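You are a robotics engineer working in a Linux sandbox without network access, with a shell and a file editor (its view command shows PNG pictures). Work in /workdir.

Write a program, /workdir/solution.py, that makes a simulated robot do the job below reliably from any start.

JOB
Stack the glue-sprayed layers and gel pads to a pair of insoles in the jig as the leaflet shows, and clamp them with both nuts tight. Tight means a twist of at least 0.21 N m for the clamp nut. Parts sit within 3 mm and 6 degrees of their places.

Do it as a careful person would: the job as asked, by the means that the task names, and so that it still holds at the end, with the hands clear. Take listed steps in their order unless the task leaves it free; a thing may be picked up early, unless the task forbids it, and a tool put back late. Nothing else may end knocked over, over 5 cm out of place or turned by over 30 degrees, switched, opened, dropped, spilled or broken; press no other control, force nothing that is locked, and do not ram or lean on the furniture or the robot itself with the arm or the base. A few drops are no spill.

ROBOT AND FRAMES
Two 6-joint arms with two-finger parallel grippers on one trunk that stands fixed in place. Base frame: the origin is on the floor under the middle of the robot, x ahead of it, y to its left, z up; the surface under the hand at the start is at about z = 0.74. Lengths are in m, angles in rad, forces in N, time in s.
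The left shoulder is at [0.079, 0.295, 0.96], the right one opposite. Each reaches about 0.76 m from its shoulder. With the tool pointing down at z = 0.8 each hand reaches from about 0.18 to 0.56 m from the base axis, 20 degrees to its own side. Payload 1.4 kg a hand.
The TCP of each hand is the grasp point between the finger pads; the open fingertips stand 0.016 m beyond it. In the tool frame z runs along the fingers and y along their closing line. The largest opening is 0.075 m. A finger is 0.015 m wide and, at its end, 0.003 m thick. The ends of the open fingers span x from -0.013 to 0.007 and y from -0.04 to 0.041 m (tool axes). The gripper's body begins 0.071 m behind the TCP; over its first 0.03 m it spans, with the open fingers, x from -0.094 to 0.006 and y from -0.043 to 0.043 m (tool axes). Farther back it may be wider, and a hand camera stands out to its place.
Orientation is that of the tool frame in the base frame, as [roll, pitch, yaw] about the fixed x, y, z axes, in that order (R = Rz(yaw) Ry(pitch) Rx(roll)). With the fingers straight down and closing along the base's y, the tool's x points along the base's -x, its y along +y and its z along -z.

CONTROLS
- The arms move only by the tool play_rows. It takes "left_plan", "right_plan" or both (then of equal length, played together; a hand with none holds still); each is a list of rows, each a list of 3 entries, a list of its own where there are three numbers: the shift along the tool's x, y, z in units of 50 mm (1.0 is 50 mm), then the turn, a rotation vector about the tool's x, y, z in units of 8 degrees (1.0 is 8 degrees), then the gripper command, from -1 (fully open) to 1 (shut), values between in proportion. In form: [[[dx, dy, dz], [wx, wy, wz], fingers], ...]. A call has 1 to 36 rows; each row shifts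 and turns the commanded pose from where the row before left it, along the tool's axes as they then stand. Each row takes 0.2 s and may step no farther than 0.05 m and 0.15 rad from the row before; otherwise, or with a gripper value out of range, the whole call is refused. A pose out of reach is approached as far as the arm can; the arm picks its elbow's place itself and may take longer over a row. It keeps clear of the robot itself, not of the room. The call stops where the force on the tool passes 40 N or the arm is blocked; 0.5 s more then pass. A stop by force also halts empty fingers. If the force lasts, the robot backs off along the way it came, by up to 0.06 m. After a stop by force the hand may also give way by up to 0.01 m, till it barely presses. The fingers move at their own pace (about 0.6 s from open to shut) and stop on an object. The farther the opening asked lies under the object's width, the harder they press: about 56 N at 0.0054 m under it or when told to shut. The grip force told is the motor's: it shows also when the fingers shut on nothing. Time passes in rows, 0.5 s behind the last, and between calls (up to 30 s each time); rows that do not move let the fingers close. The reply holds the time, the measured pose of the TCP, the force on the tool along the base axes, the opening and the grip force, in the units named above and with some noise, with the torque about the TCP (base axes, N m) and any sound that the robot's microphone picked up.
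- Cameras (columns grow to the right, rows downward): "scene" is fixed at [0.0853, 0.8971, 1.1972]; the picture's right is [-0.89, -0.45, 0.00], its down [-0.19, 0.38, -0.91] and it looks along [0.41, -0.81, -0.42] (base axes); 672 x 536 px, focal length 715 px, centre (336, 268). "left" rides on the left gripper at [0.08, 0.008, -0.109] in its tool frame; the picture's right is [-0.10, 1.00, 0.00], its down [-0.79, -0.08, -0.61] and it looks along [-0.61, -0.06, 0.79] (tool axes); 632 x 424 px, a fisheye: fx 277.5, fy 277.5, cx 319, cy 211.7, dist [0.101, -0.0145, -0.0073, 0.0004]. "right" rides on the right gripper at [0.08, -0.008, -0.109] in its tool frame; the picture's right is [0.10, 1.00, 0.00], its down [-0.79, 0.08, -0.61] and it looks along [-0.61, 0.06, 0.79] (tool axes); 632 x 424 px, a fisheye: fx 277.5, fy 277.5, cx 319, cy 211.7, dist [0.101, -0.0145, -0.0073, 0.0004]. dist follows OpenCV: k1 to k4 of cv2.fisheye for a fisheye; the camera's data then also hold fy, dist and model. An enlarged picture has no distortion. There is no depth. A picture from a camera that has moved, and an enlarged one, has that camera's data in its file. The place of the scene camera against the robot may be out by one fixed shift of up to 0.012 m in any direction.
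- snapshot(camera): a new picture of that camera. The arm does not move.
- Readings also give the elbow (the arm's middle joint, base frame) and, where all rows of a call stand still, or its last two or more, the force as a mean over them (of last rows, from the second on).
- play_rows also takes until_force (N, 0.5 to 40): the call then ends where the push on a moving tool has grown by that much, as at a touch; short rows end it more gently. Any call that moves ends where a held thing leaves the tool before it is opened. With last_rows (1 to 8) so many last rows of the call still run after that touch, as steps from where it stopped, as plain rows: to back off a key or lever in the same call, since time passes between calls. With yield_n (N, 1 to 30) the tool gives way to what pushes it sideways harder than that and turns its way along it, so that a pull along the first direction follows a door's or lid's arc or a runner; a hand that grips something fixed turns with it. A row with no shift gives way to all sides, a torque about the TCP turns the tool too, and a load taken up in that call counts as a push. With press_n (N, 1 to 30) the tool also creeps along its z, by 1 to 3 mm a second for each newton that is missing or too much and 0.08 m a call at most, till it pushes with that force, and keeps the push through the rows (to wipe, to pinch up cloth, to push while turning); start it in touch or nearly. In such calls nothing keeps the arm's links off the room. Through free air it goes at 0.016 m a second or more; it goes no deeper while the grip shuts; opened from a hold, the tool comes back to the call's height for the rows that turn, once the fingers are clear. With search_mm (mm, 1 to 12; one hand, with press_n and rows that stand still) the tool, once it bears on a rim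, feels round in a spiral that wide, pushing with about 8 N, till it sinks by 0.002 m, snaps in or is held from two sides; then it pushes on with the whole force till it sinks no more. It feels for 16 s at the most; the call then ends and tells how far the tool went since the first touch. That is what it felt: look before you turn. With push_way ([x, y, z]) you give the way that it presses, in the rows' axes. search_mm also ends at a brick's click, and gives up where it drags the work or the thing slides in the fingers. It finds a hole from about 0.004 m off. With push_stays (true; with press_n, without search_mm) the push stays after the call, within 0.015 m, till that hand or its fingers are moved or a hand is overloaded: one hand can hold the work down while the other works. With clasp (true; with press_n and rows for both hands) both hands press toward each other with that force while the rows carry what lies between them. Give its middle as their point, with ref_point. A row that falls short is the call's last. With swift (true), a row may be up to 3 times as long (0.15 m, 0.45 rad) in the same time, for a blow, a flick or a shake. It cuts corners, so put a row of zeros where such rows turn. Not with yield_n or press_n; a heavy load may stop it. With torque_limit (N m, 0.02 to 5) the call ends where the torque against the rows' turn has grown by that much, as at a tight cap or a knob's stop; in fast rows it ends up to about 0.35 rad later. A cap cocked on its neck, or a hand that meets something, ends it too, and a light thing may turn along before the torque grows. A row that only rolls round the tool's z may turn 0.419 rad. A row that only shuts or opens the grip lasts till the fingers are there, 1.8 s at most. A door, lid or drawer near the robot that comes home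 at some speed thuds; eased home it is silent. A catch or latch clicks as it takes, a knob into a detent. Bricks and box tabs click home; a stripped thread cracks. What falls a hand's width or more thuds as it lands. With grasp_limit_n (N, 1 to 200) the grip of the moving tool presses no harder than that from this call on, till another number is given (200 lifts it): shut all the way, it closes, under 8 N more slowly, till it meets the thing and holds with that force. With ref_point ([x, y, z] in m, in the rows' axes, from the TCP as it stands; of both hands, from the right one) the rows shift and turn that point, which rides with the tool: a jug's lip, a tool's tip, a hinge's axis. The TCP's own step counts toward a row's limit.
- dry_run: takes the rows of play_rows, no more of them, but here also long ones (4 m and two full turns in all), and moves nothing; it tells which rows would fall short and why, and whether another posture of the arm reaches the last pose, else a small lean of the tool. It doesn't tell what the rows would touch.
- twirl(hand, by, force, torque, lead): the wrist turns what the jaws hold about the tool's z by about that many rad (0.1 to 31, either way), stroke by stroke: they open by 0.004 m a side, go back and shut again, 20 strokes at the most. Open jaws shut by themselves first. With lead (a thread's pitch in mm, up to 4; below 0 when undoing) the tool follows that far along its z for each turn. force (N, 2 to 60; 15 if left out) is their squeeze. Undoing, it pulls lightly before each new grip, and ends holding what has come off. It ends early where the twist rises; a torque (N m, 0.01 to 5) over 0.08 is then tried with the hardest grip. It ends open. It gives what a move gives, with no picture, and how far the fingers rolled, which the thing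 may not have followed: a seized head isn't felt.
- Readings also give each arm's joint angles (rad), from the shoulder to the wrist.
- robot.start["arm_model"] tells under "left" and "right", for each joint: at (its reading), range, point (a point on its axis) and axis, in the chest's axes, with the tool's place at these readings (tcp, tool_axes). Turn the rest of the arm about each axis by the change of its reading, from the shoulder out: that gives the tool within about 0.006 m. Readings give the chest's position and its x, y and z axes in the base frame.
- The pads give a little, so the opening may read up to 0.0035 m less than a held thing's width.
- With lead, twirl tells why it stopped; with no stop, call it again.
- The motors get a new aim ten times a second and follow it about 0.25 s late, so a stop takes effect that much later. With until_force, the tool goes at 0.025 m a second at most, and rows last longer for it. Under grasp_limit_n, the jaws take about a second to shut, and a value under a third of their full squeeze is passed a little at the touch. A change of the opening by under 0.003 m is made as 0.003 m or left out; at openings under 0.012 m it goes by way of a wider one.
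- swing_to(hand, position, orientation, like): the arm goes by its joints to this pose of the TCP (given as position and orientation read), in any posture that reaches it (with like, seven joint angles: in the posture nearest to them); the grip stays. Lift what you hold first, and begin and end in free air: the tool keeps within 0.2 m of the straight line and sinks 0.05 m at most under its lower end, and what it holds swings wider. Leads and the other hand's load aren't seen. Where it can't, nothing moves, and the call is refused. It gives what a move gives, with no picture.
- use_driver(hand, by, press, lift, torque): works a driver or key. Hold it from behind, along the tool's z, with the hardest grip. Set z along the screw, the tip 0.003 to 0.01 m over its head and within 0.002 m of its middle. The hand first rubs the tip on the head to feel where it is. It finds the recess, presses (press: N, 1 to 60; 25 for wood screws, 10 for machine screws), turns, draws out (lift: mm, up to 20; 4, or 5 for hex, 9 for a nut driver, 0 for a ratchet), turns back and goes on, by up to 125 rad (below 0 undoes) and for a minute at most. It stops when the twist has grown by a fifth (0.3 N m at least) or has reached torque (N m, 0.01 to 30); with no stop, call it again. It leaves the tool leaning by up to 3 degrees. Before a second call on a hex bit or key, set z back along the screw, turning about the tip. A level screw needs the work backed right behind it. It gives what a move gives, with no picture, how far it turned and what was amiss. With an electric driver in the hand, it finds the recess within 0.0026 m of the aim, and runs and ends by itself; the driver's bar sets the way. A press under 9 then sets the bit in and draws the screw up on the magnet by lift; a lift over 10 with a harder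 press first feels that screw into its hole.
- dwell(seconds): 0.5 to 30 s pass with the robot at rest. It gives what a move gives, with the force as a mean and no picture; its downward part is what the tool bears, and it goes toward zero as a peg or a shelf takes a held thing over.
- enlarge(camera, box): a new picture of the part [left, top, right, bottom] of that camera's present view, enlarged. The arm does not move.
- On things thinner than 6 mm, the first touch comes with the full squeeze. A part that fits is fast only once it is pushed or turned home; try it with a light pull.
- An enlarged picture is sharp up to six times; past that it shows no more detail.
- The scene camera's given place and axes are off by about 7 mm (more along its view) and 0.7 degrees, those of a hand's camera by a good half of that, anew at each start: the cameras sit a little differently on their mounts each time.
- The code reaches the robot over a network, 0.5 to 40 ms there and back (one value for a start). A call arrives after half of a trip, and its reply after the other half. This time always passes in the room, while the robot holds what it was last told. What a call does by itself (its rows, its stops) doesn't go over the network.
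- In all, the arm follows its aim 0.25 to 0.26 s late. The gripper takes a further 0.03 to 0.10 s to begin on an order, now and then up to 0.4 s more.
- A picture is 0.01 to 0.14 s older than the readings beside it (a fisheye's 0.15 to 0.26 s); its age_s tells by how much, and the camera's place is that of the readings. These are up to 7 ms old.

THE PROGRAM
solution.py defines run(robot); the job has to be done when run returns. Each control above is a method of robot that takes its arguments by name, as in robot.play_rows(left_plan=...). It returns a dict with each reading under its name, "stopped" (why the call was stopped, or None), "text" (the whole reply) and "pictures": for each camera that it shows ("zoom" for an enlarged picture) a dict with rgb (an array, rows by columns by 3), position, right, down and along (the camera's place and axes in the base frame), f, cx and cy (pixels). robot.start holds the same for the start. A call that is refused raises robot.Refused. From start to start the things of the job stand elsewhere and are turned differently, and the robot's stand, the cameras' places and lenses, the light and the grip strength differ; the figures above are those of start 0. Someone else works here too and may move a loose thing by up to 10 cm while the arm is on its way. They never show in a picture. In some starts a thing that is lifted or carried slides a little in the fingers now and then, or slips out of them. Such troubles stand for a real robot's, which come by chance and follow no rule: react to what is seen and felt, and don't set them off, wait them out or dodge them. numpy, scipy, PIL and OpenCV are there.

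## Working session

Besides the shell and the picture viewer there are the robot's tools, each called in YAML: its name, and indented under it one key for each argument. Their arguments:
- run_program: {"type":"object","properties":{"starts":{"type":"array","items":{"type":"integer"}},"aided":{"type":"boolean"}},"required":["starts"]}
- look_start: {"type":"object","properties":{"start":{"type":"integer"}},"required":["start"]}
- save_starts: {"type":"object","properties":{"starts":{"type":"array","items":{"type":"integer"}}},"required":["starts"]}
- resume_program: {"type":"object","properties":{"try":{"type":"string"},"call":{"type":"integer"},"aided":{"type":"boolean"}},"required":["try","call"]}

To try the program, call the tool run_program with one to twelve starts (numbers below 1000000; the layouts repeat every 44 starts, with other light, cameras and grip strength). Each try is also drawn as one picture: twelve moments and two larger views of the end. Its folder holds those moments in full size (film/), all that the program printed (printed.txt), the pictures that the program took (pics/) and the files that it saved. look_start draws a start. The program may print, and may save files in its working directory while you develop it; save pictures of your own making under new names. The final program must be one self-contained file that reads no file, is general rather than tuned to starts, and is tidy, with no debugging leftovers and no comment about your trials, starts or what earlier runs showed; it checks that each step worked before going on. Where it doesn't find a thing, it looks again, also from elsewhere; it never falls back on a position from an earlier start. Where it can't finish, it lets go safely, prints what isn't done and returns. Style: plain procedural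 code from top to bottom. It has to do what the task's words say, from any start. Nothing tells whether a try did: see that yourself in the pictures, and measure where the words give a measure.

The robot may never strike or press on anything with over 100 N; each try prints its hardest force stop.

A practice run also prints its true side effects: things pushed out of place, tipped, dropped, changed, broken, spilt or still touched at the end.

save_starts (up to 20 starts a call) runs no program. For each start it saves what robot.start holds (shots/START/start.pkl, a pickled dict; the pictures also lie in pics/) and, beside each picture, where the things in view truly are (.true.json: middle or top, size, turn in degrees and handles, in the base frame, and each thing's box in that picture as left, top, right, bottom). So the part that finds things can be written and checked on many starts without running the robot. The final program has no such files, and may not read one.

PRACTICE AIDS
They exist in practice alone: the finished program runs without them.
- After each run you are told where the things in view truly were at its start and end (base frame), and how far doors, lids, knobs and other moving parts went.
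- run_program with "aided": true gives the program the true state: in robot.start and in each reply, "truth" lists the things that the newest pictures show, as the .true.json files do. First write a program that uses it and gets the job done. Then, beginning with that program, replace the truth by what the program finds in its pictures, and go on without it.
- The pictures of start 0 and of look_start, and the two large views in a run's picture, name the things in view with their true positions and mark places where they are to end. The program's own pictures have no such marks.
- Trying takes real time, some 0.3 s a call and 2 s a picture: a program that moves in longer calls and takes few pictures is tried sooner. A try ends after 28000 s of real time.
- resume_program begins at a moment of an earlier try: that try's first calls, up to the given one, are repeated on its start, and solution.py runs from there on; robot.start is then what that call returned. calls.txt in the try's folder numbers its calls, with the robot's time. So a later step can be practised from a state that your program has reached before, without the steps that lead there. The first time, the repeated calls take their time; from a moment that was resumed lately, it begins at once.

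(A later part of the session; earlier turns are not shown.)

```bash
cd /workdir && cat src/shapes.py
```

```text
# ---------------------------------------------------------------- shapes of the kit (mm, for the left foot)

TABLE = 0.7395
SOLE = np.array([[-95.75, -6.01], [-94.35, -14.82], [-89.33, -22.34], [-82.32, -28.01], [-72.84, -31.49], [-60.52, -32.11], [-47.26, -30.32], [-31.86, -27.45], [-17.52, -25.88], [-4.23, -26.48], [11.13, -29.01], [26.37, -32.23], [41.92, -34.8], [54.08, -34.83], [66.03, -32.26], [79.62, -26.82], [87.69, -21.31], [92.92, -14.42], [95.44, -6.1], [95.4, 2.84], [91.32, 12.08], [84.45, 19.16], [74.53, 25.97], [63.47, 30.89], [50.5, 34.09], [37.17, 35.12], [23.85, 34.18], [8.45, 31.37], [-7.78, 27.25], [-23.94, 23.0], [-40.35, 19.73], [-54.8, 18.44], [-70.33, 16.86], [-81.02, 13.5], [-89.22, 7.59], [-93.7, 1.43]])
CUT_OUTS = {"heel": (-66.37, -7.36), "arch": (-14.38, -0.15), "ball": (35.64, 0.56), "toe": (72.68, -1.5)}
PAD_SIZE = {"heel": (28, 28), "arch": (42, 16), "ball": (32, 32), "toe": (20, 20)}
PAD_PLAY = 0.4
PAD_POSTS = {"heel": (-128.3, 119), "arch": (-196.3, 129), "ball": (-201.3, 79), "toe": (-131.3, 72)}
NEST = (0.2, 52.15)
LINE_OUT = -0.58
PINS = np.array([(91.0, 70.8), (91.4, 29.1), (39.6, 91.25), (41.2, 13.3), (-91.5, 63.3), (-91.7, 27.2)])
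STUD_Y, STUD_TOP, PLATE_TOP, PIN_TOP = 103.0, 63.6, 14.0, 34.0
TRAY_BOX = (-233.6, 101.4, -160.5, 149.1)
TRAY_TOP, RAIL_TOP, POST_TOP = 9.0, 17.0, 16.0
RAILS = (-51, 20, 60)
BAR_SIZE = (232, 22, 8)
BAR_HOLE = 10.0
NUT_WIDTH, NUT_HEIGHT, NUT_BORE, BOSS_WIDTH, BOSS_HEIGHT = 30, 16, 8.55, 18, 6
THICK = {"board": 3, "foam": 5, "cover": 3, "block": 14, "heel": 5, "arch": 5, "ball": 5, "toe": 5}
FINGER_BACK = [(5.57, 3.3, 11.62), (5.51, 5.74, -1.99), (5.68, 7.66, -13.19), (5.86, 10.0, -19.28),
               (5.49, 13.97, -27.95), (6.57, 18.17, -40.19), (8.74, 22.59, -54.3)]
FINGER_FRONT = [(4.0, -0.05, 13.74), (-5.18, -0.05, 13.67), (-10.68, -0.05, 7.78), (-18.2, -0.04, -0.7),
                (-33.61, 1.0, -17.88), (-45.81, 1.84, -31.28)]
FINGER_END = [(5.14, 0.12, 13.89), (5.69, 2.47, 14.28)]


def oval(x, y, length, width):
    angle = np.linspace(0, 2 * np.pi, 48, endpoint=False) + np.pi / 48
    return np.column_stack([x + width / 2 * np.cos(angle) + np.sign(np.cos(angle)) * (length - width) / 2,
                            y + width / 2 * np.sin(angle)])


def box(x0, x1, y0, y1):
    return np.array([(x0, y0), (x1, y0), (x1, y1), (x0, y1)], float)


def mirrored(loop, side):
    return (np.asarray(loop, float) * [1, side])[::side]


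def sole_loop():
    ring = np.vstack([SOLE, SOLE[:1]])
    way = np.r_[0, np.cumsum(np.linalg.norm(np.diff(ring, axis=0), axis=1))]
    return CubicSpline(way, ring, bc_type="periodic")(np.linspace(0, way[-1], 400, endpoint=False))


def grown(loop, by):
    return loop + by * unit(np.roll(loop, -1, 0) - np.roll(loop, 1, 0))[:, ::-1] * [1, -1]


def walk(loop, step):
    """Evenly spaced points (m) of a closed loop (mm) and its directions there."""
    ring = np.vstack([loop, loop[:1]])
    way = np.r_[0, np.cumsum(np.linalg.norm(np.diff(ring, axis=0), axis=1))]
    count = max(int(way[-1] / step), 24)
    at = (np.arange(count) + 0.5) * way[-1] / count
    before, here, after = [np.column_stack([np.interp(at + d, way, ring[:, 0]), np.interp(at + d, way, ring[:, 1]),
                                            0 * at]) for d in (-0.4, 0, 0.4)]
    return here * MM, unit(after - before)


def slab(loop, z0, z1, holes=(), step=3.0, blunt=0.1):
    """An upright prism: points of its rims, and a raster of its footprint for sight lines."""
    rims = [walk(loop, step)] + [walk(hole[::-1], step) for hole in holes]
    corner = loop.min(0) - 2
    filled = np.zeros(((loop.max(0) + 2 - corner) * 4).astype(int)[::-1], np.uint8)
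    for k, ring in enumerate([loop, *holes]):
        cv2.fillPoly(filled, [np.round((ring - corner) * 4).astype(np.int32)], int(k == 0))
    return {"points": np.vstack([r[0] for r in rims]), "along": np.vstack([r[1] for r in rims]),
            "z": (z0 * MM, z1 * MM), "corner": corner * MM, "blunt": blunt * MM,
            "depth": cv2.distanceTransform(filled, cv2.DIST_L2, 5) * MM / 4}


def shape(slabs, rods=(), lines=()):
    """rods: (x, y, radius, z0, z1) of upright pins; lines: (points, directions, whether printed) of other edges."""
    return {"slabs": slabs, "rods": np.reshape(rods, (-1, 5)) * MM, "lines": lines}


def part_shape(kind, side):
    if kind in PAD_SIZE:
        return shape([slab(oval(0, 0, *PAD_SIZE[kind]), 0, THICK[kind], step=1.5)])
    holes = [oval(*CUT_OUTS[pad], *np.add(PAD_SIZE[pad], 2 * PAD_PLAY)) for pad in PAD_SIZE] if kind == "foam" else []
    return shape([slab(mirrored(sole_loop(), side), 0, THICK[kind], [mirrored(hole, side) for hole in holes], 2.5)])


def tray_shape(side):
    return shape([slab(mirrored(box(*TRAY_BOX), side), 0, TRAY_TOP - 0.8, step=8, blunt=1.0)])


def jig_shape():
    pins = [(x, y * side, 2.5, PLATE_TOP, PIN_TOP) for x, y in PINS for side in (1, -1)]
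    studs = [(0, STUD_Y * side, 4, PLATE_TOP, STUD_TOP) for side in (1, -1)]
    outlines = [walk(mirrored(grown(sole_loop(), LINE_OUT) + NEST, side), 3.0) for side in (1, -1)]
    lines = [(points + [0, 0, PLATE_TOP * MM], along, True) for points, along in outlines]
    return shape([slab(box(-115, 115, -118, 118), 0, PLATE_TOP - 0.8, step=4, blunt=0.7)], pins + studs, lines)


def bar_shape():
    length, width, height = BAR_SIZE
    holes = [oval(STUD_Y * side, 0, BAR_HOLE, BAR_HOLE) for side in (1, -1)]
    return shape([slab(box(-length / 2, length / 2, -width / 2, width / 2), 0, height, holes, 2.5)])


def nut_shape():
    angle = (np.arange(12) + 0.5) * 30 * DEG
    head = NUT_WIDTH / 2 * np.column_stack([np.cos(angle), np.sin(angle)])
    return shape([slab(head, BOSS_HEIGHT, NUT_HEIGHT, [oval(0, 0, NUT_BORE, NUT_BORE)], 1.2),
                  slab(oval(0, 0, BOSS_WIDTH, BOSS_WIDTH), 0, BOSS_HEIGHT + 3, step=1.2)])


def fingers_shape(width):
    """The outlines of both fingers as the hand's camera sees them, in the tool frame."""
    lines = []
    for side in (1, -1):
        for corners in (FINGER_BACK, FINGER_FRONT, FINGER_END):
            corners = (np.array(corners) * MM + [0, width / 2, 0]) * [1, side, 1]
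            lines += [(np.linspace(a, b, 13)[1::2], np.tile(unit(b - a), (6, 1)), False)
                      for a, b in zip(corners, corners[1:])]
    return shape([], lines=lines)


def tray_place(kind, side):
    """Where a part belongs on its tray, in the tray's frame."""
    if kind in PAD_POSTS:
        x, y = PAD_POSTS[kind]
        return flat(x * MM, y * side * MM, POST_TOP * MM)
    if kind == "block":
        return flat(-162.4 * MM, -55.4 * side * MM, TRAY_TOP * MM, side * np.pi / 2)
    return flat(0, {"board": -0.1, "foam": 0, "cover": 0.1}[kind] * side, RAIL_TOP * MM)
```

```bash
cd /workdir && cat src/edges.py
```

```text
# ---------------------------------------------------------------- model edges and what hides them

def model_edges(thing, eye):
    """Edge samples of a thing that face the eye, in its own frame.

    Rows hold the point, the edge's direction, the way (m along z) to the twin rim, 1 for a printed line,
    and how blunt the edge is (m).
    """
    eye = apply(inverse(thing["pose"]), eye)
    rows = []

    def add(points, along, blunt, twin=0.0, printed=0.0):
        rows.append(np.column_stack([points, along, np.tile([twin, printed, blunt], (len(points), 1))]))

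    for part in thing["shape"]["slabs"]:
        points, along, (z0, z1) = part["points"], part["along"], part["z"]
        facing = np.cross(eye - points, along)[:, 2] > 0
        for z, other in ((z1, z0), (z0, z1)):
            add(points[facing] + [0, 0, z], along[facing], part["blunt"], other - z)
            if (eye[2] - z) * (z - other) > 0:
                add(points[~facing] + [0, 0, z], along[~facing], part["blunt"])
    for x, y, radius, z0, z1 in thing["shape"]["rods"]:
        across = unit(np.array([y - eye[1], eye[0] - x, 0])) * radius
        axis = np.array([(x, y, z) for z in np.arange(z0 + 2 * MM, z1 - 4 * MM, 3 * MM)])
        add(np.vstack([axis + across, axis - across]), np.tile([0, 0, 1.0], (2 * len(axis), 1)), 0.5 * MM)
    for points, along, printed in thing["shape"]["lines"]:
        add(points, along, 0.1 * MM, printed=printed)
    return np.vstack(rows)


def depth_inside(part, xy):
    """How far (m) points lie within the footprint of a slab."""
    cell = np.round((xy - part["corner"]) * 4 / MM).astype(int)
    rows, columns = part["depth"].shape
    return part["depth"][np.clip(cell[..., 1], 0, rows - 1), np.clip(cell[..., 0], 0, columns - 1)]


def hidden(points, eye, things):
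    """Which points lie behind one of the things, seen from the eye."""
    out = np.zeros(len(points), bool)
    for thing in things:
        back = inverse(thing["pose"])
        p = apply(back, points)
        way = apply(back, eye) - p
        rise = np.where(np.abs(way[:, 2]) < 1e-6, 1e-6, way[:, 2])
        start = 0.7 * MM / np.linalg.norm(way, axis=1)
        for part in thing["shape"]["slabs"]:
            z0, z1 = part["z"]
            for z in np.linspace(z0, z1, 2 + int((z1 - z0) / (4 * MM))):
                t = (z - p[:, 2]) / rise
                k = np.flatnonzero((t > start) & (t < 1) & ~out)
                out[k] = depth_inside(part, p[k, :2] + t[k, None] * way[k, :2]) > 0.6 * MM
        for x, y, radius, z0, z1 in thing["shape"]["rods"]:
            to_rod = [x, y] - p[:, :2]
            t = np.sum(to_rod * way[:, :2], 1) / np.maximum(np.sum(way[:, :2] ** 2, 1), 1e-9)
            t = np.clip(t, 0, np.maximum((z1 - p[:, 2]) / rise, 0))
            near = np.linalg.norm(to_rod - t[:, None] * way[:, :2], axis=1) < radius + 0.7 * MM
            out |= near & (t > 0) & (np.linalg.norm(to_rod, axis=1) > radius + 0.1 * MM)
    return out


def in_sight(view, points, things):
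    free = sample(view["free"], project(view, points)[None])[0] > 250
    free[free] = ~hidden(points[free], view["pose"][:3, 3], things)
    return free


def visible_edges(view, things, names):
    """The edge samples of the named things that the view can show."""
    edges = [model_edges(things[name], view["pose"][:3, 3]) for name in names]
    points = np.vstack([apply(things[name]["pose"], rows[:, :3]) for name, rows in zip(names, edges)])
    seen = np.split(in_sight(view, points, things.values()), np.cumsum([len(rows) for rows in edges])[:-1])
    return {name: rows[keep] for name, rows, keep in zip(names, edges, seen)}


def mask_hand(view, tool, width, margin):
    """Marks the pixels that the fingers and the gripper's body cover, and a margin (px) round them."""
    cover = np.zeros_like(view["free"])
    root = [(9, 27, -61), (9, 24, -72), (0, 10, -120), (0, -40, -120), (5, -40, -66), (-60, 2, -50)]
    corners = np.array(FINGER_FRONT[::-1] + FINGER_END + FINGER_BACK + root) * MM + [0, width / 2, 0]
    outline = np.linspace(corners, np.roll(corners, -1, 0), 6, axis=1).reshape(-1, 3)
    for side in (1, -1):
        pixels = project(view, apply(tool, outline * [1, side, 1]))
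        cv2.fillPoly(cover, [np.round(np.clip(pixels, -5000, 5000)).astype(np.int32)], 1)
    view["free"][cv2.dilate(cover, np.ones((2 * margin + 1,) * 2, np.uint8)) > 0] = 0


# ---------------------------------------------------------------- matching edges

def prepare(view):
    """Adds the smoothed picture, its noise level and the mask of usable pixels."""
    view["smooth"] = cv2.GaussianBlur(view["rgb"].astype(np.float32), (0, 0), 0.8)
    rows, columns = view["rgb"].shape[:2]
    view["free"] = np.zeros((rows, columns), np.uint8)
    view["free"][4:-4, 4:-4] = 255
    if view["dist"] is not None:
        v, u = np.ogrid[:rows, :columns]
        view["free"][np.hypot(u - view["centre"][0], v - view["centre"][1]) > 1.12 * view["f"]] = 0
    slope = np.linalg.norm(view["smooth"][::3, 1::3][:, :columns // 3] - view["smooth"][::3, ::3][:, :columns // 3], axis=2)
    view["noise"] = max(float(np.median(slope)), 0.4)
    return view


def edge_distances(view):
    """For eight edge directions, each pixel's distance to the nearest such edge."""
    if "distances" not in view:
        image = cv2.GaussianBlur(view["smooth"], (0, 0), 0.7)
        gain = 100 / (image.mean(2, keepdims=True) + 40)
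        dx, dy = cv2.Sobel(image, cv2.CV_32F, 1, 0) * gain, cv2.Sobel(image, cv2.CV_32F, 0, 1) * gain
        edge = cv2.Canny(dx.astype(np.int16), dy.astype(np.int16), 12, 26, L2gradient=True) > 0
        edge &= view["free"] > 0
        normal = 0.5 * np.arctan2(2 * (dx * dy).sum(2), (dx * dx - dy * dy).sum(2))
        sector = (normal / np.pi * 8 + 4) % 8
        view["distances"] = np.array([
            cv2.distanceTransform((~(edge & (np.abs((sector - k + 4) % 8 - 4) < 1.0))).astype(np.uint8), cv2.DIST_L2, 3)
            for k in range(8)])
    return view["distances"]


def match_scores(view, points, along, motions, width):
    """How well edge samples (base frame) lie on the picture's edges after each of the rigid motions."""
    T = (inverse(view["pose"]) @ motions).astype(np.float32)
    both = np.vstack([points, points + along * MM]).astype(np.float32)
    here, there = np.split(to_pixels(view, both @ T[:, :3, :3].transpose(0, 2, 1) + T[:, None, :3, 3]), 2, axis=1)
    sector = np.round(np.arctan2(*np.moveaxis(there - here, 2, 0)[::-1]) / np.pi * 8).astype(int) % 8
    rows, columns = view["free"].shape
    u = np.clip(np.round(here[..., 0]), 0, columns - 1).astype(int)
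    v = np.clip(np.round(here[..., 1]), 0, rows - 1).astype(int)
    closeness = 1 / (1 + (edge_distances(view)[sector, v, u] / width) ** 2)
    return np.where(view["free"][v, u] > 0, closeness, 0.3).mean(1)


def motions_about(pivot, steps):
    """Rigid motions from steps (shift and turn in the axes of the pivot frame)."""
    M = np.tile(np.eye(4), (len(steps), 1, 1))
    M[:, :3, :3] = Rotation.from_rotvec(steps[:, 3:]).as_matrix()
    M[:, :3, 3] = steps[:, :3]
    return pivot @ M @ inverse(pivot)


def search(views, things, names, pivot, spread, tries=1200):
    """The common rigid motion of the named things, within the spread, that best fits the views."""
    samples = []
    for view in views:
        edges = visible_edges(view, things, names)
        points = np.vstack([apply(things[name]["pose"], rows[:, :3]) for name, rows in edges.items()])
        along = np.vstack([rows[:, 3:6] @ things[name]["pose"][:3, :3].T for name, rows in edges.items()])
        if len(points) >= 10:
            nearness = 1 / np.linalg.norm(points - view["pose"][:3, 3], axis=1)
            pick = RANDOM.choice(len(points), min(len(points), 260), replace=False, p=nearness / nearness.sum())
            samples.append((view, points[pick], along[pick]))
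    if not samples:
        return np.eye(4), 0.0
    spread = np.asarray(spread, float)
    steps = np.vstack([np.zeros(6), RANDOM.uniform(-1, 1, (tries, 6)) * spread])
    scatter = 1.3 * tries ** (-1 / np.count_nonzero(spread))
    for width, keep in ((8, 40), (6, 25), (4, 15), (3, 8), (2, 5), (1.5, 3), (1.5, 1)):
        motions = motions_about(pivot, steps)
        scores = np.concatenate([
            np.average([match_scores(*s, some, width) for s in samples], 0, [len(s[1]) for s in samples])
            for some in np.array_split(motions, 1 + len(motions) // 250)])
        best = steps[np.argsort(-scores)[:keep]]
        noise = RANDOM.normal(size=(400, 6)) * RANDOM.uniform(0.2, 1, (400, 1))
        steps = np.vstack([best, best[np.arange(400) % keep] + noise * spread * scatter])
        scatter *= 0.65
    return motions_about(pivot, best)[0], float(scores.max())


def find_edges(view, pixels, normals, line_width, reach):
    """Offset (px) along each normal to the likeliest edge or printed line (width > 0), and whether there is one."""
    steps = np.arange(-reach - 5, reach + 5.1, 0.5)
    line = pixels[:, None] + steps[:, None] * normals[:, None]
    sideways = normals[:, None, ::-1] * [1.2, -1.2]
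    profile = sum(sample(view["smooth"], line + k * sideways) for k in (-1, 0, 1)) / 3
    middle = np.arange(8, len(steps) - 8)
    slope = np.linalg.norm(profile[:, middle + 1] - profile[:, middle - 1], axis=2)
    grey, flank = profile.mean(2), np.clip(np.round(1.3 * line_width), 3, 8).astype(int)[:, None]
    trough = np.minimum(*[np.take_along_axis(grey, middle + k * flank, 1) for k in (-1, 1)]) - grey[:, middle]
    strength = np.where(line_width[:, None] > 0, 2 * trough, slope)
    strength = (strength[:, :-2] + 2 * strength[:, 1:-1] + strength[:, 2:]) / 4
    before, here, after = strength[:, :-2], strength[:, 1:-1], strength[:, 2:]
    peak = (here > before) & (here >= after) & (here > 0.8 + 1.5 * view["noise"])
    score = np.where(peak, np.sqrt(np.abs(here)) / (1 + (steps[10:-10] / (0.6 * reach)) ** 2), 0)
    k = np.arange(len(pixels)), score.argmax(1)
    shift = 0.25 * (after[k] - before[k]) / np.maximum(2 * here[k] - before[k] - after[k], 1e-6)
    return steps[10:-10][k[1]] + np.clip(shift, -0.5, 0.5), score[k] > 0


def measure(view, pose, rows, reach):
    """Matches edge samples of a thing at a pose.

    Returns their points, the gradient of the offset by a point's shift, the offsets (NaN: no edge) and their spread.
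    """
    points = apply(pose, rows[:, :3])
    pixels = project(view, points)
    gradient = (project(view, points[:, None] + 1e-5 * np.eye(3)) - pixels[:, None]) / 1e-5
    normals = unit(np.einsum("nk,nkj->nj", rows[:, 3:6] @ pose[:3, :3].T, gradient))[:, ::-1] * [1, -1]
    gradient = np.einsum("nkj,nj->nk", gradient, normals)
    scale = np.linalg.norm(gradient, axis=1)
    line_width = rows[:, 7] * 0.8 * MM * np.linalg.norm(np.cross(gradient, pose[:3, 2]), axis=1)
    offset, found = find_edges(view, pixels, normals, line_width, reach)
    twin = gradient @ pose[:3, 2] * rows[:, 6]
    twin = np.where(np.abs(twin) < 3.5, twin, 0)
    spread = np.sqrt(0.25 + (0.6 * twin) ** 2 + (scale * rows[:, 8]) ** 2)
    return points, gradient, np.where(found, offset - twin / 2, np.nan), spread
```

```bash
cd /workdir && cat src/arm.py
```

```text
# ---------------------------------------------------------------- where the arms truly are

ARMS = {}
THINGS = {}
TRAIL = np.array([7.8, 25.0, 11.0, 11.5, 12.0, 11.0]) * 1e-3
DROOP = np.array([0.4, -2.7, -3.6, 0.5, 0.0, -0.6]) * 1e-3
WIND_UP = np.array([0.1, 0.045, 0.01, 0.08, 0.17, 0.1])
BACKLASH = np.array([2.8, 0, 0, 0, 0, 0]) * 1e-3
WRIST_SAG = 0.012
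WRIST_LAG = np.array([0, 0, 0, 0.45, 0.45, 0.45])
# Errors of an arm: joint offsets, its mounting against the table, the camera's mounting on the hand.
ERROR_SPREAD = np.r_[[0.01, 0.015, 0.015, 0.035, 0.035, 0.025], [0.02, 0.02, 0.005, 0.01, 0.02, 0.05],
                     [0.004] * 3, [0.006] * 3]


class Unfinished(Exception):
    """A step that can't be completed."""


class Mishap(Exception):
    """An attempt that went wrong and can be made again."""


def new_arm(start, hand):
    q = read_joints(start, hand)
    return {"joints": q, "command": q, "width": 0.075, "opening": 0.075,
            "errors": np.zeros(18), "rest": np.eye(4), "sightings": [], "fingers": (np.zeros(6), np.zeros((6, 6))),
            "mount": inverse(forward(hand, q)[0]) @ make_view(start["pictures"][hand])["pose"], "holds": None,
            "adrift": False, "way": np.zeros(6), "lens": {**make_view(start["pictures"][hand]), "rgb": None}}


def sag(q):
    return -WRIST_SAG * np.array([0, 0, 0, np.sin(q[1:4].sum()), np.sin(q[4]), 0])


def link_angles(hand):
    """The read joint angles, corrected for what gives between the motors and the links."""
    q = ARMS[hand]["joints"]
    lag = ARMS[hand]["command"] - q
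    return q + sag(q) - WIND_UP * lag - BACKLASH * np.tanh(lag / 0.003)


def arm_stand(hand):
    return displaced(frame(ARM_BASE[hand]), ARMS[hand]["errors"][6:12]) @ frame(-ARM_BASE[hand])


def camera_mount(hand):
    return displaced(ARMS[hand]["mount"], ARMS[hand]["errors"][12:])


def modelled_tool(hand, angles):
    return arm_stand(hand) @ forward(hand, angles + ARMS[hand]["errors"][:6])[0]


def tool_pose(hand):
    return ARMS[hand]["rest"] @ modelled_tool(hand, link_angles(hand))


def joints_for(hand, pose, margin=0.05):
    """The joint readings at which the tool truly stands at the pose, or None."""
    q = solve_arm(hand, inverse(ARMS[hand]["rest"] @ arm_stand(hand)) @ pose, margin)
    if q is None:
        return None
    q = q - ARMS[hand]["errors"][:6] - sag(q)
    return q if np.all(q > JOINT_LOW + margin) and np.all(q < JOINT_HIGH - margin) else None


def reached_by(hand, pose):
    q = joints_for(hand, pose, 0.025)
    if q is None:
        raise Mishap(f"the {hand} hand doesn't reach {np.round(pose[:3, 3], 3)}")
    return q


def calibrate(hand):
    """Fits the arm's errors to the camera poses that its pictures have shown."""
    arm = ARMS[hand]
    seen_mount, sureness = arm["fingers"]
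    noise = np.array([0.4 * MM] * 3 + [0.0012] * 3)
    for scale in (1000, 30, 5, 3):
        H, g = np.diag(ERROR_SPREAD ** -2), -arm["errors"] / ERROR_SPREAD ** 2
        H[12:, 12:] += sureness
        g[12:] += sureness @ (seen_mount - arm["errors"][12:])
        for angles, seen in arm["sightings"]:
            tool, J = forward(hand, angles + arm["errors"][:6])
            tool = arm_stand(hand) @ tool
            camera = tool @ camera_mount(hand)
            A = np.hstack([lever(camera[:3, 3] - tool[:3, 3]) @ J, lever(camera[:3, 3] - ARM_BASE[hand]),
                           np.kron(np.eye(2), tool[:3, :3])]) / noise[:, None]
            miss = difference(seen, camera) / noise
            weight = 1 / (1 + np.mean(miss ** 2) / scale ** 2)
            H += weight * A.T @ A
            g += weight * A.T @ miss
        arm["errors"] = arm["errors"] + np.linalg.solve(H, g)
    arm["rest"] = np.eye(4)


# ---------------------------------------------------------------- moving

def carried_by(name):
    """The thing and all that rests on it."""
    return [name] + [n for other in THINGS if THINGS[other]["on"] == name for n in carried_by(other)]


def shift_thing(name, motion):
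    for each in carried_by(name):
        THINGS[each]["pose"] = motion @ THINGS[each]["pose"]


def note_joints(hand, q):
    arm = ARMS[hand]
    arm["joints"] = q
    if arm["holds"]:
        THINGS[arm["holds"]]["pose"] = tool_pose(hand) @ arm["grip"]


def note_reply(reply):
    for hand in HANDS:
        ARMS[hand]["width"] = reply[hand + "_gripper_width"]
        note_joints(hand, read_joints(reply, hand))
    return reply


def way_length(hand, a, b, parts=1):
    """How far (m) the tool goes between two sets of joint angles; a turn counts as the way of a point 0.33 m out."""
    poses = [forward(hand, q)[0] for q in np.linspace(a, b, parts + 1)]
    steps = np.array([difference(B, A) for A, B in zip(poses, poses[1:])]).reshape(-1, 2, 3)
    return parts * np.max(np.linalg.norm(steps, axis=2) * [1, 0.333])


def rows_between(hand, a, b):
    """Joint commands from a to b in as few rows as are allowed."""
    return list(np.linspace(a, b, 2 + int(way_length(hand, a, b) / 0.048))[1:])


def eased(hand, a, b, pace):
    """Joint angles from a to b, at most pace (m) apart, slowing down so that the arm doesn't swing past b."""
    length = way_length(hand, a, b, 5)
    for count in range(1, 400):
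        k = np.minimum(np.arange(count), 9)
        steps = np.minimum(pace, np.minimum(0.006 * 2.5 ** k, 0.0015 * 2.0 ** k[::-1]))
        if steps.sum() >= length:
            break
    return [a + share * (b - a) for share in np.cumsum(steps)[:-1] / steps.sum()] + [b]


def trail(q):
    """How far friction keeps each joint behind its command; it grows with the weight that the joint bears."""
    reach = 0.264 * np.sin(q[1]) + 0.2 * np.cos(q[1] + q[2] - 0.24) - 0.055 * np.sin(q[1:4].sum())
    return TRAIL + [0, 0.063 * (reach - 0.376), 0, 0.01 * (abs(np.sin(q[1:4].sum())) - 0.26), 0, 0]


def lead(hand, path):
    """Joint commands under which the joints follow the path in spite of their friction and the slow wrist."""
    path = np.array([path[0], *path, path[-1], path[-1]])
    way, commands = np.zeros(6), [ARMS[hand]["command"]]
    for before, q, after in zip(path, path[1:], path[2:]):
        step = np.where(np.any(q != before), q - before, after - q)
        way = np.where(step == 0, way, np.sign(step))
        aim = q + DROOP + way * trail(q) + WRIST_LAG * (after - before) / 2
        commands += rows_between(hand, commands[-1], aim)
    ARMS[hand]["way"] = way
    return commands[1:]


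def plan(hand, stops):
    """Joint commands through the stops, (pose, m per row) each."""
    path = [link_angles(hand)]
    if any(np.linalg.norm((pose - tool_pose(hand))[:3, 3]) > 0.1 for pose, _ in stops):
        ARMS[hand]["rest"] = np.eye(4)
    for pose, pace in stops:
        goal = reached_by(hand, pose)
        goal = np.where(np.abs(goal - path[-1]) < 0.001, path[-1], goal)
        path += path[-1:] * (len(path) > 1) + eased(hand, path[-1], goal, pace)
    return lead(hand, path)


def play(robot, commands, **options):
    """Plays joint commands for one hand or both."""
    count = max(len(each) for each in commands.values())
    plans = {}
    for hand, each in commands.items():
        poses = [forward(hand, q)[0] for q in [ARMS[hand]["command"], *each] + each[-1:] * (count - len(each))]
        steps = [inverse(A) @ B for A, B in zip(poses, poses[1:])]
        fingers = float(np.clip(1 - ARMS[hand]["opening"] / 0.0375, -1, 1))
        plans[hand] = [[(T[:3, 3] / 0.05).round(9).tolist(), (turn_vector(T[:3, :3]) / (8 * DEG)).round(9).tolist(),
                        fingers] for T in steps]
        ARMS[hand]["command"] = each[-1]
    for first in range(0, count, 36):
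        reply = robot.play_rows(**{hand + "_plan": rows[first:first + 36] for hand, rows in plans.items()}, **options)
        note_reply(reply)
        if reply["stopped"]:
            for hand in HANDS:
                ARMS[hand]["adrift"] = True
            for hand in commands:
                ARMS[hand]["command"] = ARMS[hand]["joints"]
            raise Mishap(reply["stopped"])
    return reply


def move_hands(robot, ways, **options):
    return play(robot, {hand: plan(hand, stops) for hand, stops in ways.items()}, **options)


def move(robot, hand, *stops, **options):
    return move_hands(robot, {hand: stops}, **options)


def nudge(robot, hand, goal, rows=1):
    """A short move that goes on from the present command, and so keeps what that is off by."""
    arm, q = ARMS[hand], link_angles(hand)
    step = reached_by(hand, goal) - q
    way = np.where(np.abs(step) < 0.0012, arm["way"], np.sign(step))
    start = arm["command"] + 0.9 * (way - arm["way"]) * trail(q)
    commands = rows_between(hand, arm["command"], start + step / rows)
    arm["way"] = way
    return play(robot, {hand: commands + [start + step * k / rows for k in range(2, rows + 1)]})


def set_fingers(robot, hand, opening, rows=1, **options):
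    """Moves the fingers while the arm rests on its friction."""
    ARMS[hand].update(opening=opening, way=np.zeros(6))
    at_rest = rows_between(hand, ARMS[hand]["command"], link_angles(hand) + DROOP)
    return play(robot, {hand: at_rest + at_rest[-1:] * rows}, **options)


def swing(robot, hand, q):
    """Sets the arm's command anew, by its joints."""
    T = forward(hand, q)[0]
    ARMS[hand].update(command=q, adrift=False)
    return note_reply(robot.swing_to(hand=hand, position=T[:3, 3].tolist(),
                                     orientation=Rotation.from_matrix(T[:3, :3]).as_euler("xyz").tolist()))
```

```bash
cd /workdir && cat src/look.py src/survey.py src/handle.py
```

```text
# ---------------------------------------------------------------- fitting things to pictures

def lying(shift, turning):
    """The spread of a pose that lies flat."""
    return np.array([shift, shift, 1e-6, 1e-6, 1e-6, turning])


def loose(shift, turning):
    return np.array([shift] * 3 + [turning] * 3)


def fit(views, things, names, free, camera, reaches=(5, 3)):
    """Adjusts the views' common camera and the free things, within their spreads, to the named things' edges.

    Returns for each thing how many of its edge samples are in sight and the share of them that is matched,
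    and the information matrix of the camera's pose.
    """
    spread = np.concatenate([camera, *free.values()])
    total = np.zeros(len(spread))
    held = [name for name in things if things[name]["on"] == views[0].get("hand", "")]
    groups = {name: carried_by(name) for name in free}
    for turn_number, reach in enumerate(reaches):
        if turn_number % 2 == 0:
            edges = [(view, name, rows) for view in views
                     for name, rows in visible_edges(view, things, names).items() if len(rows)]
        if not edges:
            return {name: (0, 0.0) for name in names}, np.zeros((6, 6))
        eye = views[0]["pose"]
        blocks, offsets = [], []
        for view, name, rows in edges:
            points, gradient, offset, noise = measure(view, things[name]["pose"], rows, reach)
            movers = [(-1.0 * (name not in held), eye)] + [(name in groups[n], things[n]["pose"]) for n in free]
            blocks.append(np.hstack([sign * np.hstack([gradient, np.cross(points - T[:3, 3], gradient)])
                                     for sign, T in movers]) / noise[:, None])
            offsets.append(np.nan_to_num(offset / noise, nan=1e4))
        A, b, step = np.vstack(blocks), np.concatenate(offsets), np.zeros(len(spread))
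        for k in range(7):
            weighted = A.T / (1 + ((b - A @ step) / max(1, reach * 0.65 ** k)) ** 2) ** 2
            step = np.linalg.solve(weighted @ A + np.diag(spread ** -2), weighted @ b - total / spread ** 2)
        total += step
        for name, own in zip(free, step[6:].reshape(-1, 6)):
            shift_thing(name, displaced(things[name]["pose"], own) @ inverse(things[name]["pose"]))
        motion = displaced(eye, step[:6]) @ inverse(eye)
        for each in views + [things[name] for name in held]:
            each["pose"] = motion @ each["pose"]
    owner = np.concatenate([[name] * len(rows) for _, name, rows in edges])
    matched = np.abs(b - A @ step) < 1.5
    counts = {name: int(np.sum(owner == name)) for name in names}
    return ({name: (count, matched[owner == name].sum() / max(count, 1)) for name, count in counts.items()},
            (weighted @ A)[:6, :6])


def take_view(robot, hand, at=None, size=160, margin=3, wait=0.6):
    """A picture by the hand's camera, with its true pose as far as known; with at, enlarged round that point."""
    arm = ARMS[hand]
    time.sleep(wait)
    if at is None:
        view = make_view(robot.snapshot(camera=hand)["pictures"][hand])
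    else:
        wide = {**arm["lens"], "pose": tool_pose(hand) @ camera_mount(hand)}
        corner = np.clip(project(wide, at) - size / 2, 0, wide["size"] - size).astype(int)
        view = make_view(robot.enlarge(camera=hand, box=np.r_[corner, corner + size].tolist())["pictures"]["zoom"])
    read, J = forward(hand, arm["joints"])
    note_joints(hand, arm["joints"] + np.linalg.solve(J, difference(view["pose"] @ inverse(arm["mount"]), read)))
    view.update(hand=hand, pose=tool_pose(hand) @ camera_mount(hand))
    prepare(view)
    if margin:
        mask_hand(view, tool_pose(hand), arm["width"], margin if at is None else 2 * margin)
    return view


def trust_view(view):
    """Takes the tool's place, and that of what it holds, from a fitted view."""
    hand = view["hand"]
    tool = view["pose"] @ inverse(camera_mount(hand))
    ARMS[hand]["rest"] = tool @ inverse(modelled_tool(hand, link_angles(hand)))
    if ARMS[hand]["holds"]:
        ARMS[hand]["grip"] = inverse(tool) @ THINGS[ARMS[hand]["holds"]]["pose"]


def learn_arm(view):
    ARMS[view["hand"]]["sightings"].append((link_angles(view["hand"]), view["pose"]))
    calibrate(view["hand"])


def learn_fingers(robot, hand):
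    """Measures how the camera sits on the hand from the outlines of the fingers."""
    arm = ARMS[hand]
    view = take_view(robot, hand, apply(tool_pose(hand), (0, 0, -0.015)), 230, margin=0, wait=0)
    view["pose"] = camera_mount(hand)
    fingers = {"fingers": {"shape": fingers_shape(arm["width"]), "pose": np.eye(4), "on": None}}
    for spread in (12 * MM, 3 * MM):
        view["pose"] = inverse(search([view], fingers, ["fingers"], np.eye(4), loose(spread, 0))[0]) @ view["pose"]
    seen, sureness = fit([view], fingers, ["fingers"], {}, loose(4 * MM, 0.008), (8, 5, 3, 3))
    LOG('fingers', hand, seen, difference(view["pose"], arm["mount"]) * 1000)
    if seen["fingers"][1] < 0.6:
        return False
    sureness = np.linalg.inv(np.linalg.inv(sureness) + np.diag(loose(0.1 * MM, 0.0005) ** 2))
    before, sure_before = arm["fingers"]
    both = sure_before @ before + sureness @ difference(view["pose"], arm["mount"])
    arm["fingers"] = (np.linalg.solve(sure_before + sureness, both), sure_before + sureness)
    calibrate(hand)
    return True


# ---------------------------------------------------------------- the survey

FAST, EASY, SLOW = 0.04, 0.02, 0.008
STEADY = loose(1.0 * MM, 0.003)


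def tool_at(position, heading=0.0, tilt=0.0):
    return frame(position, pointing(heading, tilt))


def add_tray(side):
    """Enters a tray with its parts, in the middle of the region where it is sought."""
    sign, tray = SIDE[side], side + " tray"
    THINGS[tray] = {"shape": tray_shape(sign), "pose": flat(0.59, 0.31 * sign, TABLE), "on": None}
    for kind in THICK:
        THINGS[f"{side} {kind}"] = {"shape": part_shape(kind, sign), "on": tray,
                                    "pose": THINGS[tray]["pose"] @ tray_place(kind, sign)}


def find_tray(view, side):
    """Finds a tray in a view whose camera is only roughly known, and levels the camera by it."""
    tray, reported = side + " tray", view["pose"]
    for _ in range(4):
        add_tray(side)
        names, view["pose"] = carried_by(tray), reported
        for spread, tries in (([0.17, 0.15, 0.01, 0.04, 0.04, 0.12], 9000), ([0.02, 0.02, 0.02, 0.07, 0.07, 0.06], 1500)):
            pivot = THINGS[tray]["pose"] @ frame((-0.07, 0, 0))
            shift_thing(tray, search([view], THINGS, names, pivot, spread, tries)[0])
        found = THINGS[tray]["pose"]
        level = displaced(reported, np.r_[0, 0, 0, np.cross(found[:3, 2], (0, 0, 1))]) @ inverse(reported) @ found
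        motion = flat(*level[:2, 3], TABLE, yaw_of(level)) @ inverse(found)
        shift_thing(tray, motion)
        view["pose"] = motion @ view["pose"]
        seen = fit([view], THINGS, names, {}, loose(0.02, 0.1), (8, 5, 3, 3))[0]
        LOG('tray', side, seen)
        if sum(count > 15 and share > 0.75 for count, share in seen.values()) >= 5:
            return True
    return False


def find_jig(view, middle):
    """Finds the jig near the middle, whichever way round it stands."""
    THINGS["jig"] = {"shape": jig_shape(), "on": None}
    best = (0, flat(*middle, TABLE))
    for attempt, quarter in enumerate((0, 2, 1, 3, 0, 2, 1, 3)):
        THINGS["jig"]["pose"] = flat(*middle, TABLE, quarter * np.pi / 2)
        for spread, tries in (([0.06, 0.04, 0, 0, 0, 0.15], 1500), ([0.008, 0.008, 0, 0, 0, 0.04], 300)):
            shift_thing("jig", search([view], THINGS, ["jig"], THINGS["jig"]["pose"], spread, tries)[0])
        count, share = fit([view], THINGS, ["jig"], {"jig": lying(0.01, 0.1)}, STEADY / 100)[0]["jig"]
        LOG('jig', quarter, count, share)
        if count > 100 and share > best[0]:
            best = (share, THINGS["jig"]["pose"])
        if best[0] > (0.85 if attempt < 3 else 0.75):
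            break
    THINGS["jig"]["pose"] = best[1]
    return best[0] > 0.65


def in_reach(hand, pose):
    """The pose, drawn toward the shoulder as far as is needed to reach it."""
    inward = unit((ARM_BASE[hand] - pose[:3, 3]) * [1, 1, 0])
    for way in np.arange(0, 0.3, 0.01):
        if joints_for(hand, frame(way * inward) @ pose, 0.07) is not None:
            return frame(way * inward) @ pose
    raise Unfinished(f"the {hand} hand can't get near {np.round(pose[:3, 3], 3)}")


def find_camera(view, names, spread):
    """Finds the camera's true pose from things whose places are known."""
    for share in (1, 0.3):
        motion = search([view], THINGS, names, frame(view["pose"][:3, 3]), spread * share, int(2500 * share))[0]
        view["pose"] = inverse(motion) @ view["pose"]
    seen = fit([view], THINGS, names, {}, spread, (8, 5, 3, 3))[0]
    counts, shares = np.transpose(list(seen.values()))
    LOG('camera', view["hand"], counts.sum(), counts @ shares / max(counts.sum(), 1), difference(view["pose"], tool_pose(view["hand"]) @ camera_mount(view["hand"])) * 1000)
    return counts.sum() > 200 and counts @ shares > 0.6 * counts.sum()


def survey_pose(hand, x, y, z, heading, tilt):
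    place = apply(THINGS[hand + " tray"]["pose"], (x, y * SIDE[hand], z))
    return in_reach(hand, tool_at(place, heading * SIDE[hand] * DEG, tilt * DEG))


def survey(robot):
    """Finds the trays and the jig, and calibrates both arms and their cameras against them."""
    for hand in HANDS:
        ARMS[hand] = new_arm(robot.start, hand)
    for hand in HANDS:
        for x, y in ((0.43, 0.29), (0.47, 0.2), (0.4, 0.38)):
            swing(robot, hand, solve_arm(hand, tool_at((x, y * SIDE[hand], 0.95), 0, 18 * DEG)))
            view = take_view(robot, hand, margin=14)
            if find_tray(view, hand):
                break
        else:
            raise Unfinished(f"the {hand} tray isn't found")
        learn_arm(view)
    move_hands(robot, {hand: [(survey_pose(hand, -0.11, -0.16, 0.15, -30, 20), FAST)] for hand in HANDS})
    jig = None
    for hand in HANDS:
        learn_fingers(robot, hand)
        view, tray = take_view(robot, hand, wait=0), hand + " tray"
        find_camera(view, carried_by(tray), loose(0.012, 0.04))
        if not find_jig(view, THINGS[tray]["pose"][:2, 3] - (0.026, 0.311 * SIDE[hand])):
            raise Unfinished("the jig isn't found")
        if jig is not None:
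            motion = jig @ inverse(THINGS["jig"]["pose"])
            shift_thing(tray, motion)
            shift_thing("jig", motion)
            view["pose"] = motion @ view["pose"]
            ARMS[hand]["sightings"] = [(angles, motion @ pose) for angles, pose in ARMS[hand]["sightings"]]
        jig = THINGS["jig"]["pose"]
        learn_arm(view)
        SHOW(view)
    for number, place in enumerate([(-0.06, -0.13, 0.11, -10, 30), (-0.08, 0.06, 0.13, -75, 10),
                                    (-0.1, -0.02, 0.13, 60, 0), (-0.18, -0.14, 0.14, 0, -5)]):
        for hand in HANDS:
            ARMS[hand]["opening"] = 0.035
        move_hands(robot, {hand: [(survey_pose(hand, *place), FAST)] for hand in HANDS})
        time.sleep(0.6)
        for hand in HANDS:
            if number == 0:
                learn_fingers(robot, hand)
            view = take_view(robot, hand, wait=0)
            if find_camera(view, carried_by(hand + " tray") + ["jig"], loose(0.01, 0.03)):
                learn_arm(view)
            SHOW(view)
    LOG('errors', {hand: ARMS[hand]["errors"] * 1000 for hand in HANDS})


def look(robot, hand, free=None, at=None, size=160, camera=STEADY, wait=0.6):
    """Takes a picture and fits the camera, and the free things within their spreads, to it."""
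    view = take_view(robot, hand, at, size, wait=wait)
    near = [name for name in THINGS if np.linalg.norm((THINGS[name]["pose"] - tool_pose(hand))[:2, 3]) < 0.24]
    free = {**({"jig": lying(0.5 * MM, 0.003)} if "jig" in near else {}), **(free or {})}
    names = list(dict.fromkeys(near + list(free)))
    before = tool_pose(hand)
    view["seen"] = fit([view], THINGS, names, free, camera, (7, 4, 3) if at is None else (16, 9, 5, 3))[0]
    trust_view(view)
    LOG('look', hand, difference(tool_pose(hand), before) * 1000, view["seen"])
    SHOW(view)
    return view


# ---------------------------------------------------------------- picking and placing

TIP = np.array([0, 0, 15.1 * MM])
TIP_HALF = 5.5 * MM
LEVEL = {"board": 14, "foam": 17, "heel": 17, "arch": 17, "ball": 17, "toe": 17, "cover": 22, "block": 25}
WAIST = (-37, -4, 10 * DEG)


def tips_at(place, tilt):
    """The tool pose with the fingertips' middle over the place, their lowest corner level with it."""
    lean = frame((0, 0, TIP_HALF * abs(np.sin(tilt))), pointing(0, tilt))
    return place @ lean @ frame(-TIP)


def seat(kind, side):
    x, y = np.add(NEST, CUT_OUTS.get(kind, (0, 0)))
    return THINGS["jig"]["pose"] @ flat(x * MM, y * SIDE[side] * MM, LEVEL[kind] * MM)


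def least_tilt(hand, places):
    for tilt in np.arange(0, 50, 2) * DEG:
        if all(joints_for(hand, raised(tips_at(p, tilt), dz), 0.07) is not None for p in places for dz in (0, 0.07)):
            return tilt
    return None


def hold(hand, name):
    ARMS[hand].update(holds=name, grip=inverse(tool_pose(hand)) @ THINGS[name]["pose"])
    THINGS[name]["on"] = hand


def let_go(robot, hand, support, opening):
    THINGS[ARMS[hand]["holds"]]["on"] = support
    ARMS[hand]["holds"] = None
    set_fingers(robot, hand, opening)


def pitched(pose, x, angle):
    """The pose with its far end raised by turning it about its own point x."""
    return pose @ frame((x, 0, 0), turn((0, -angle, 0))) @ frame((-x, 0, 0))
```

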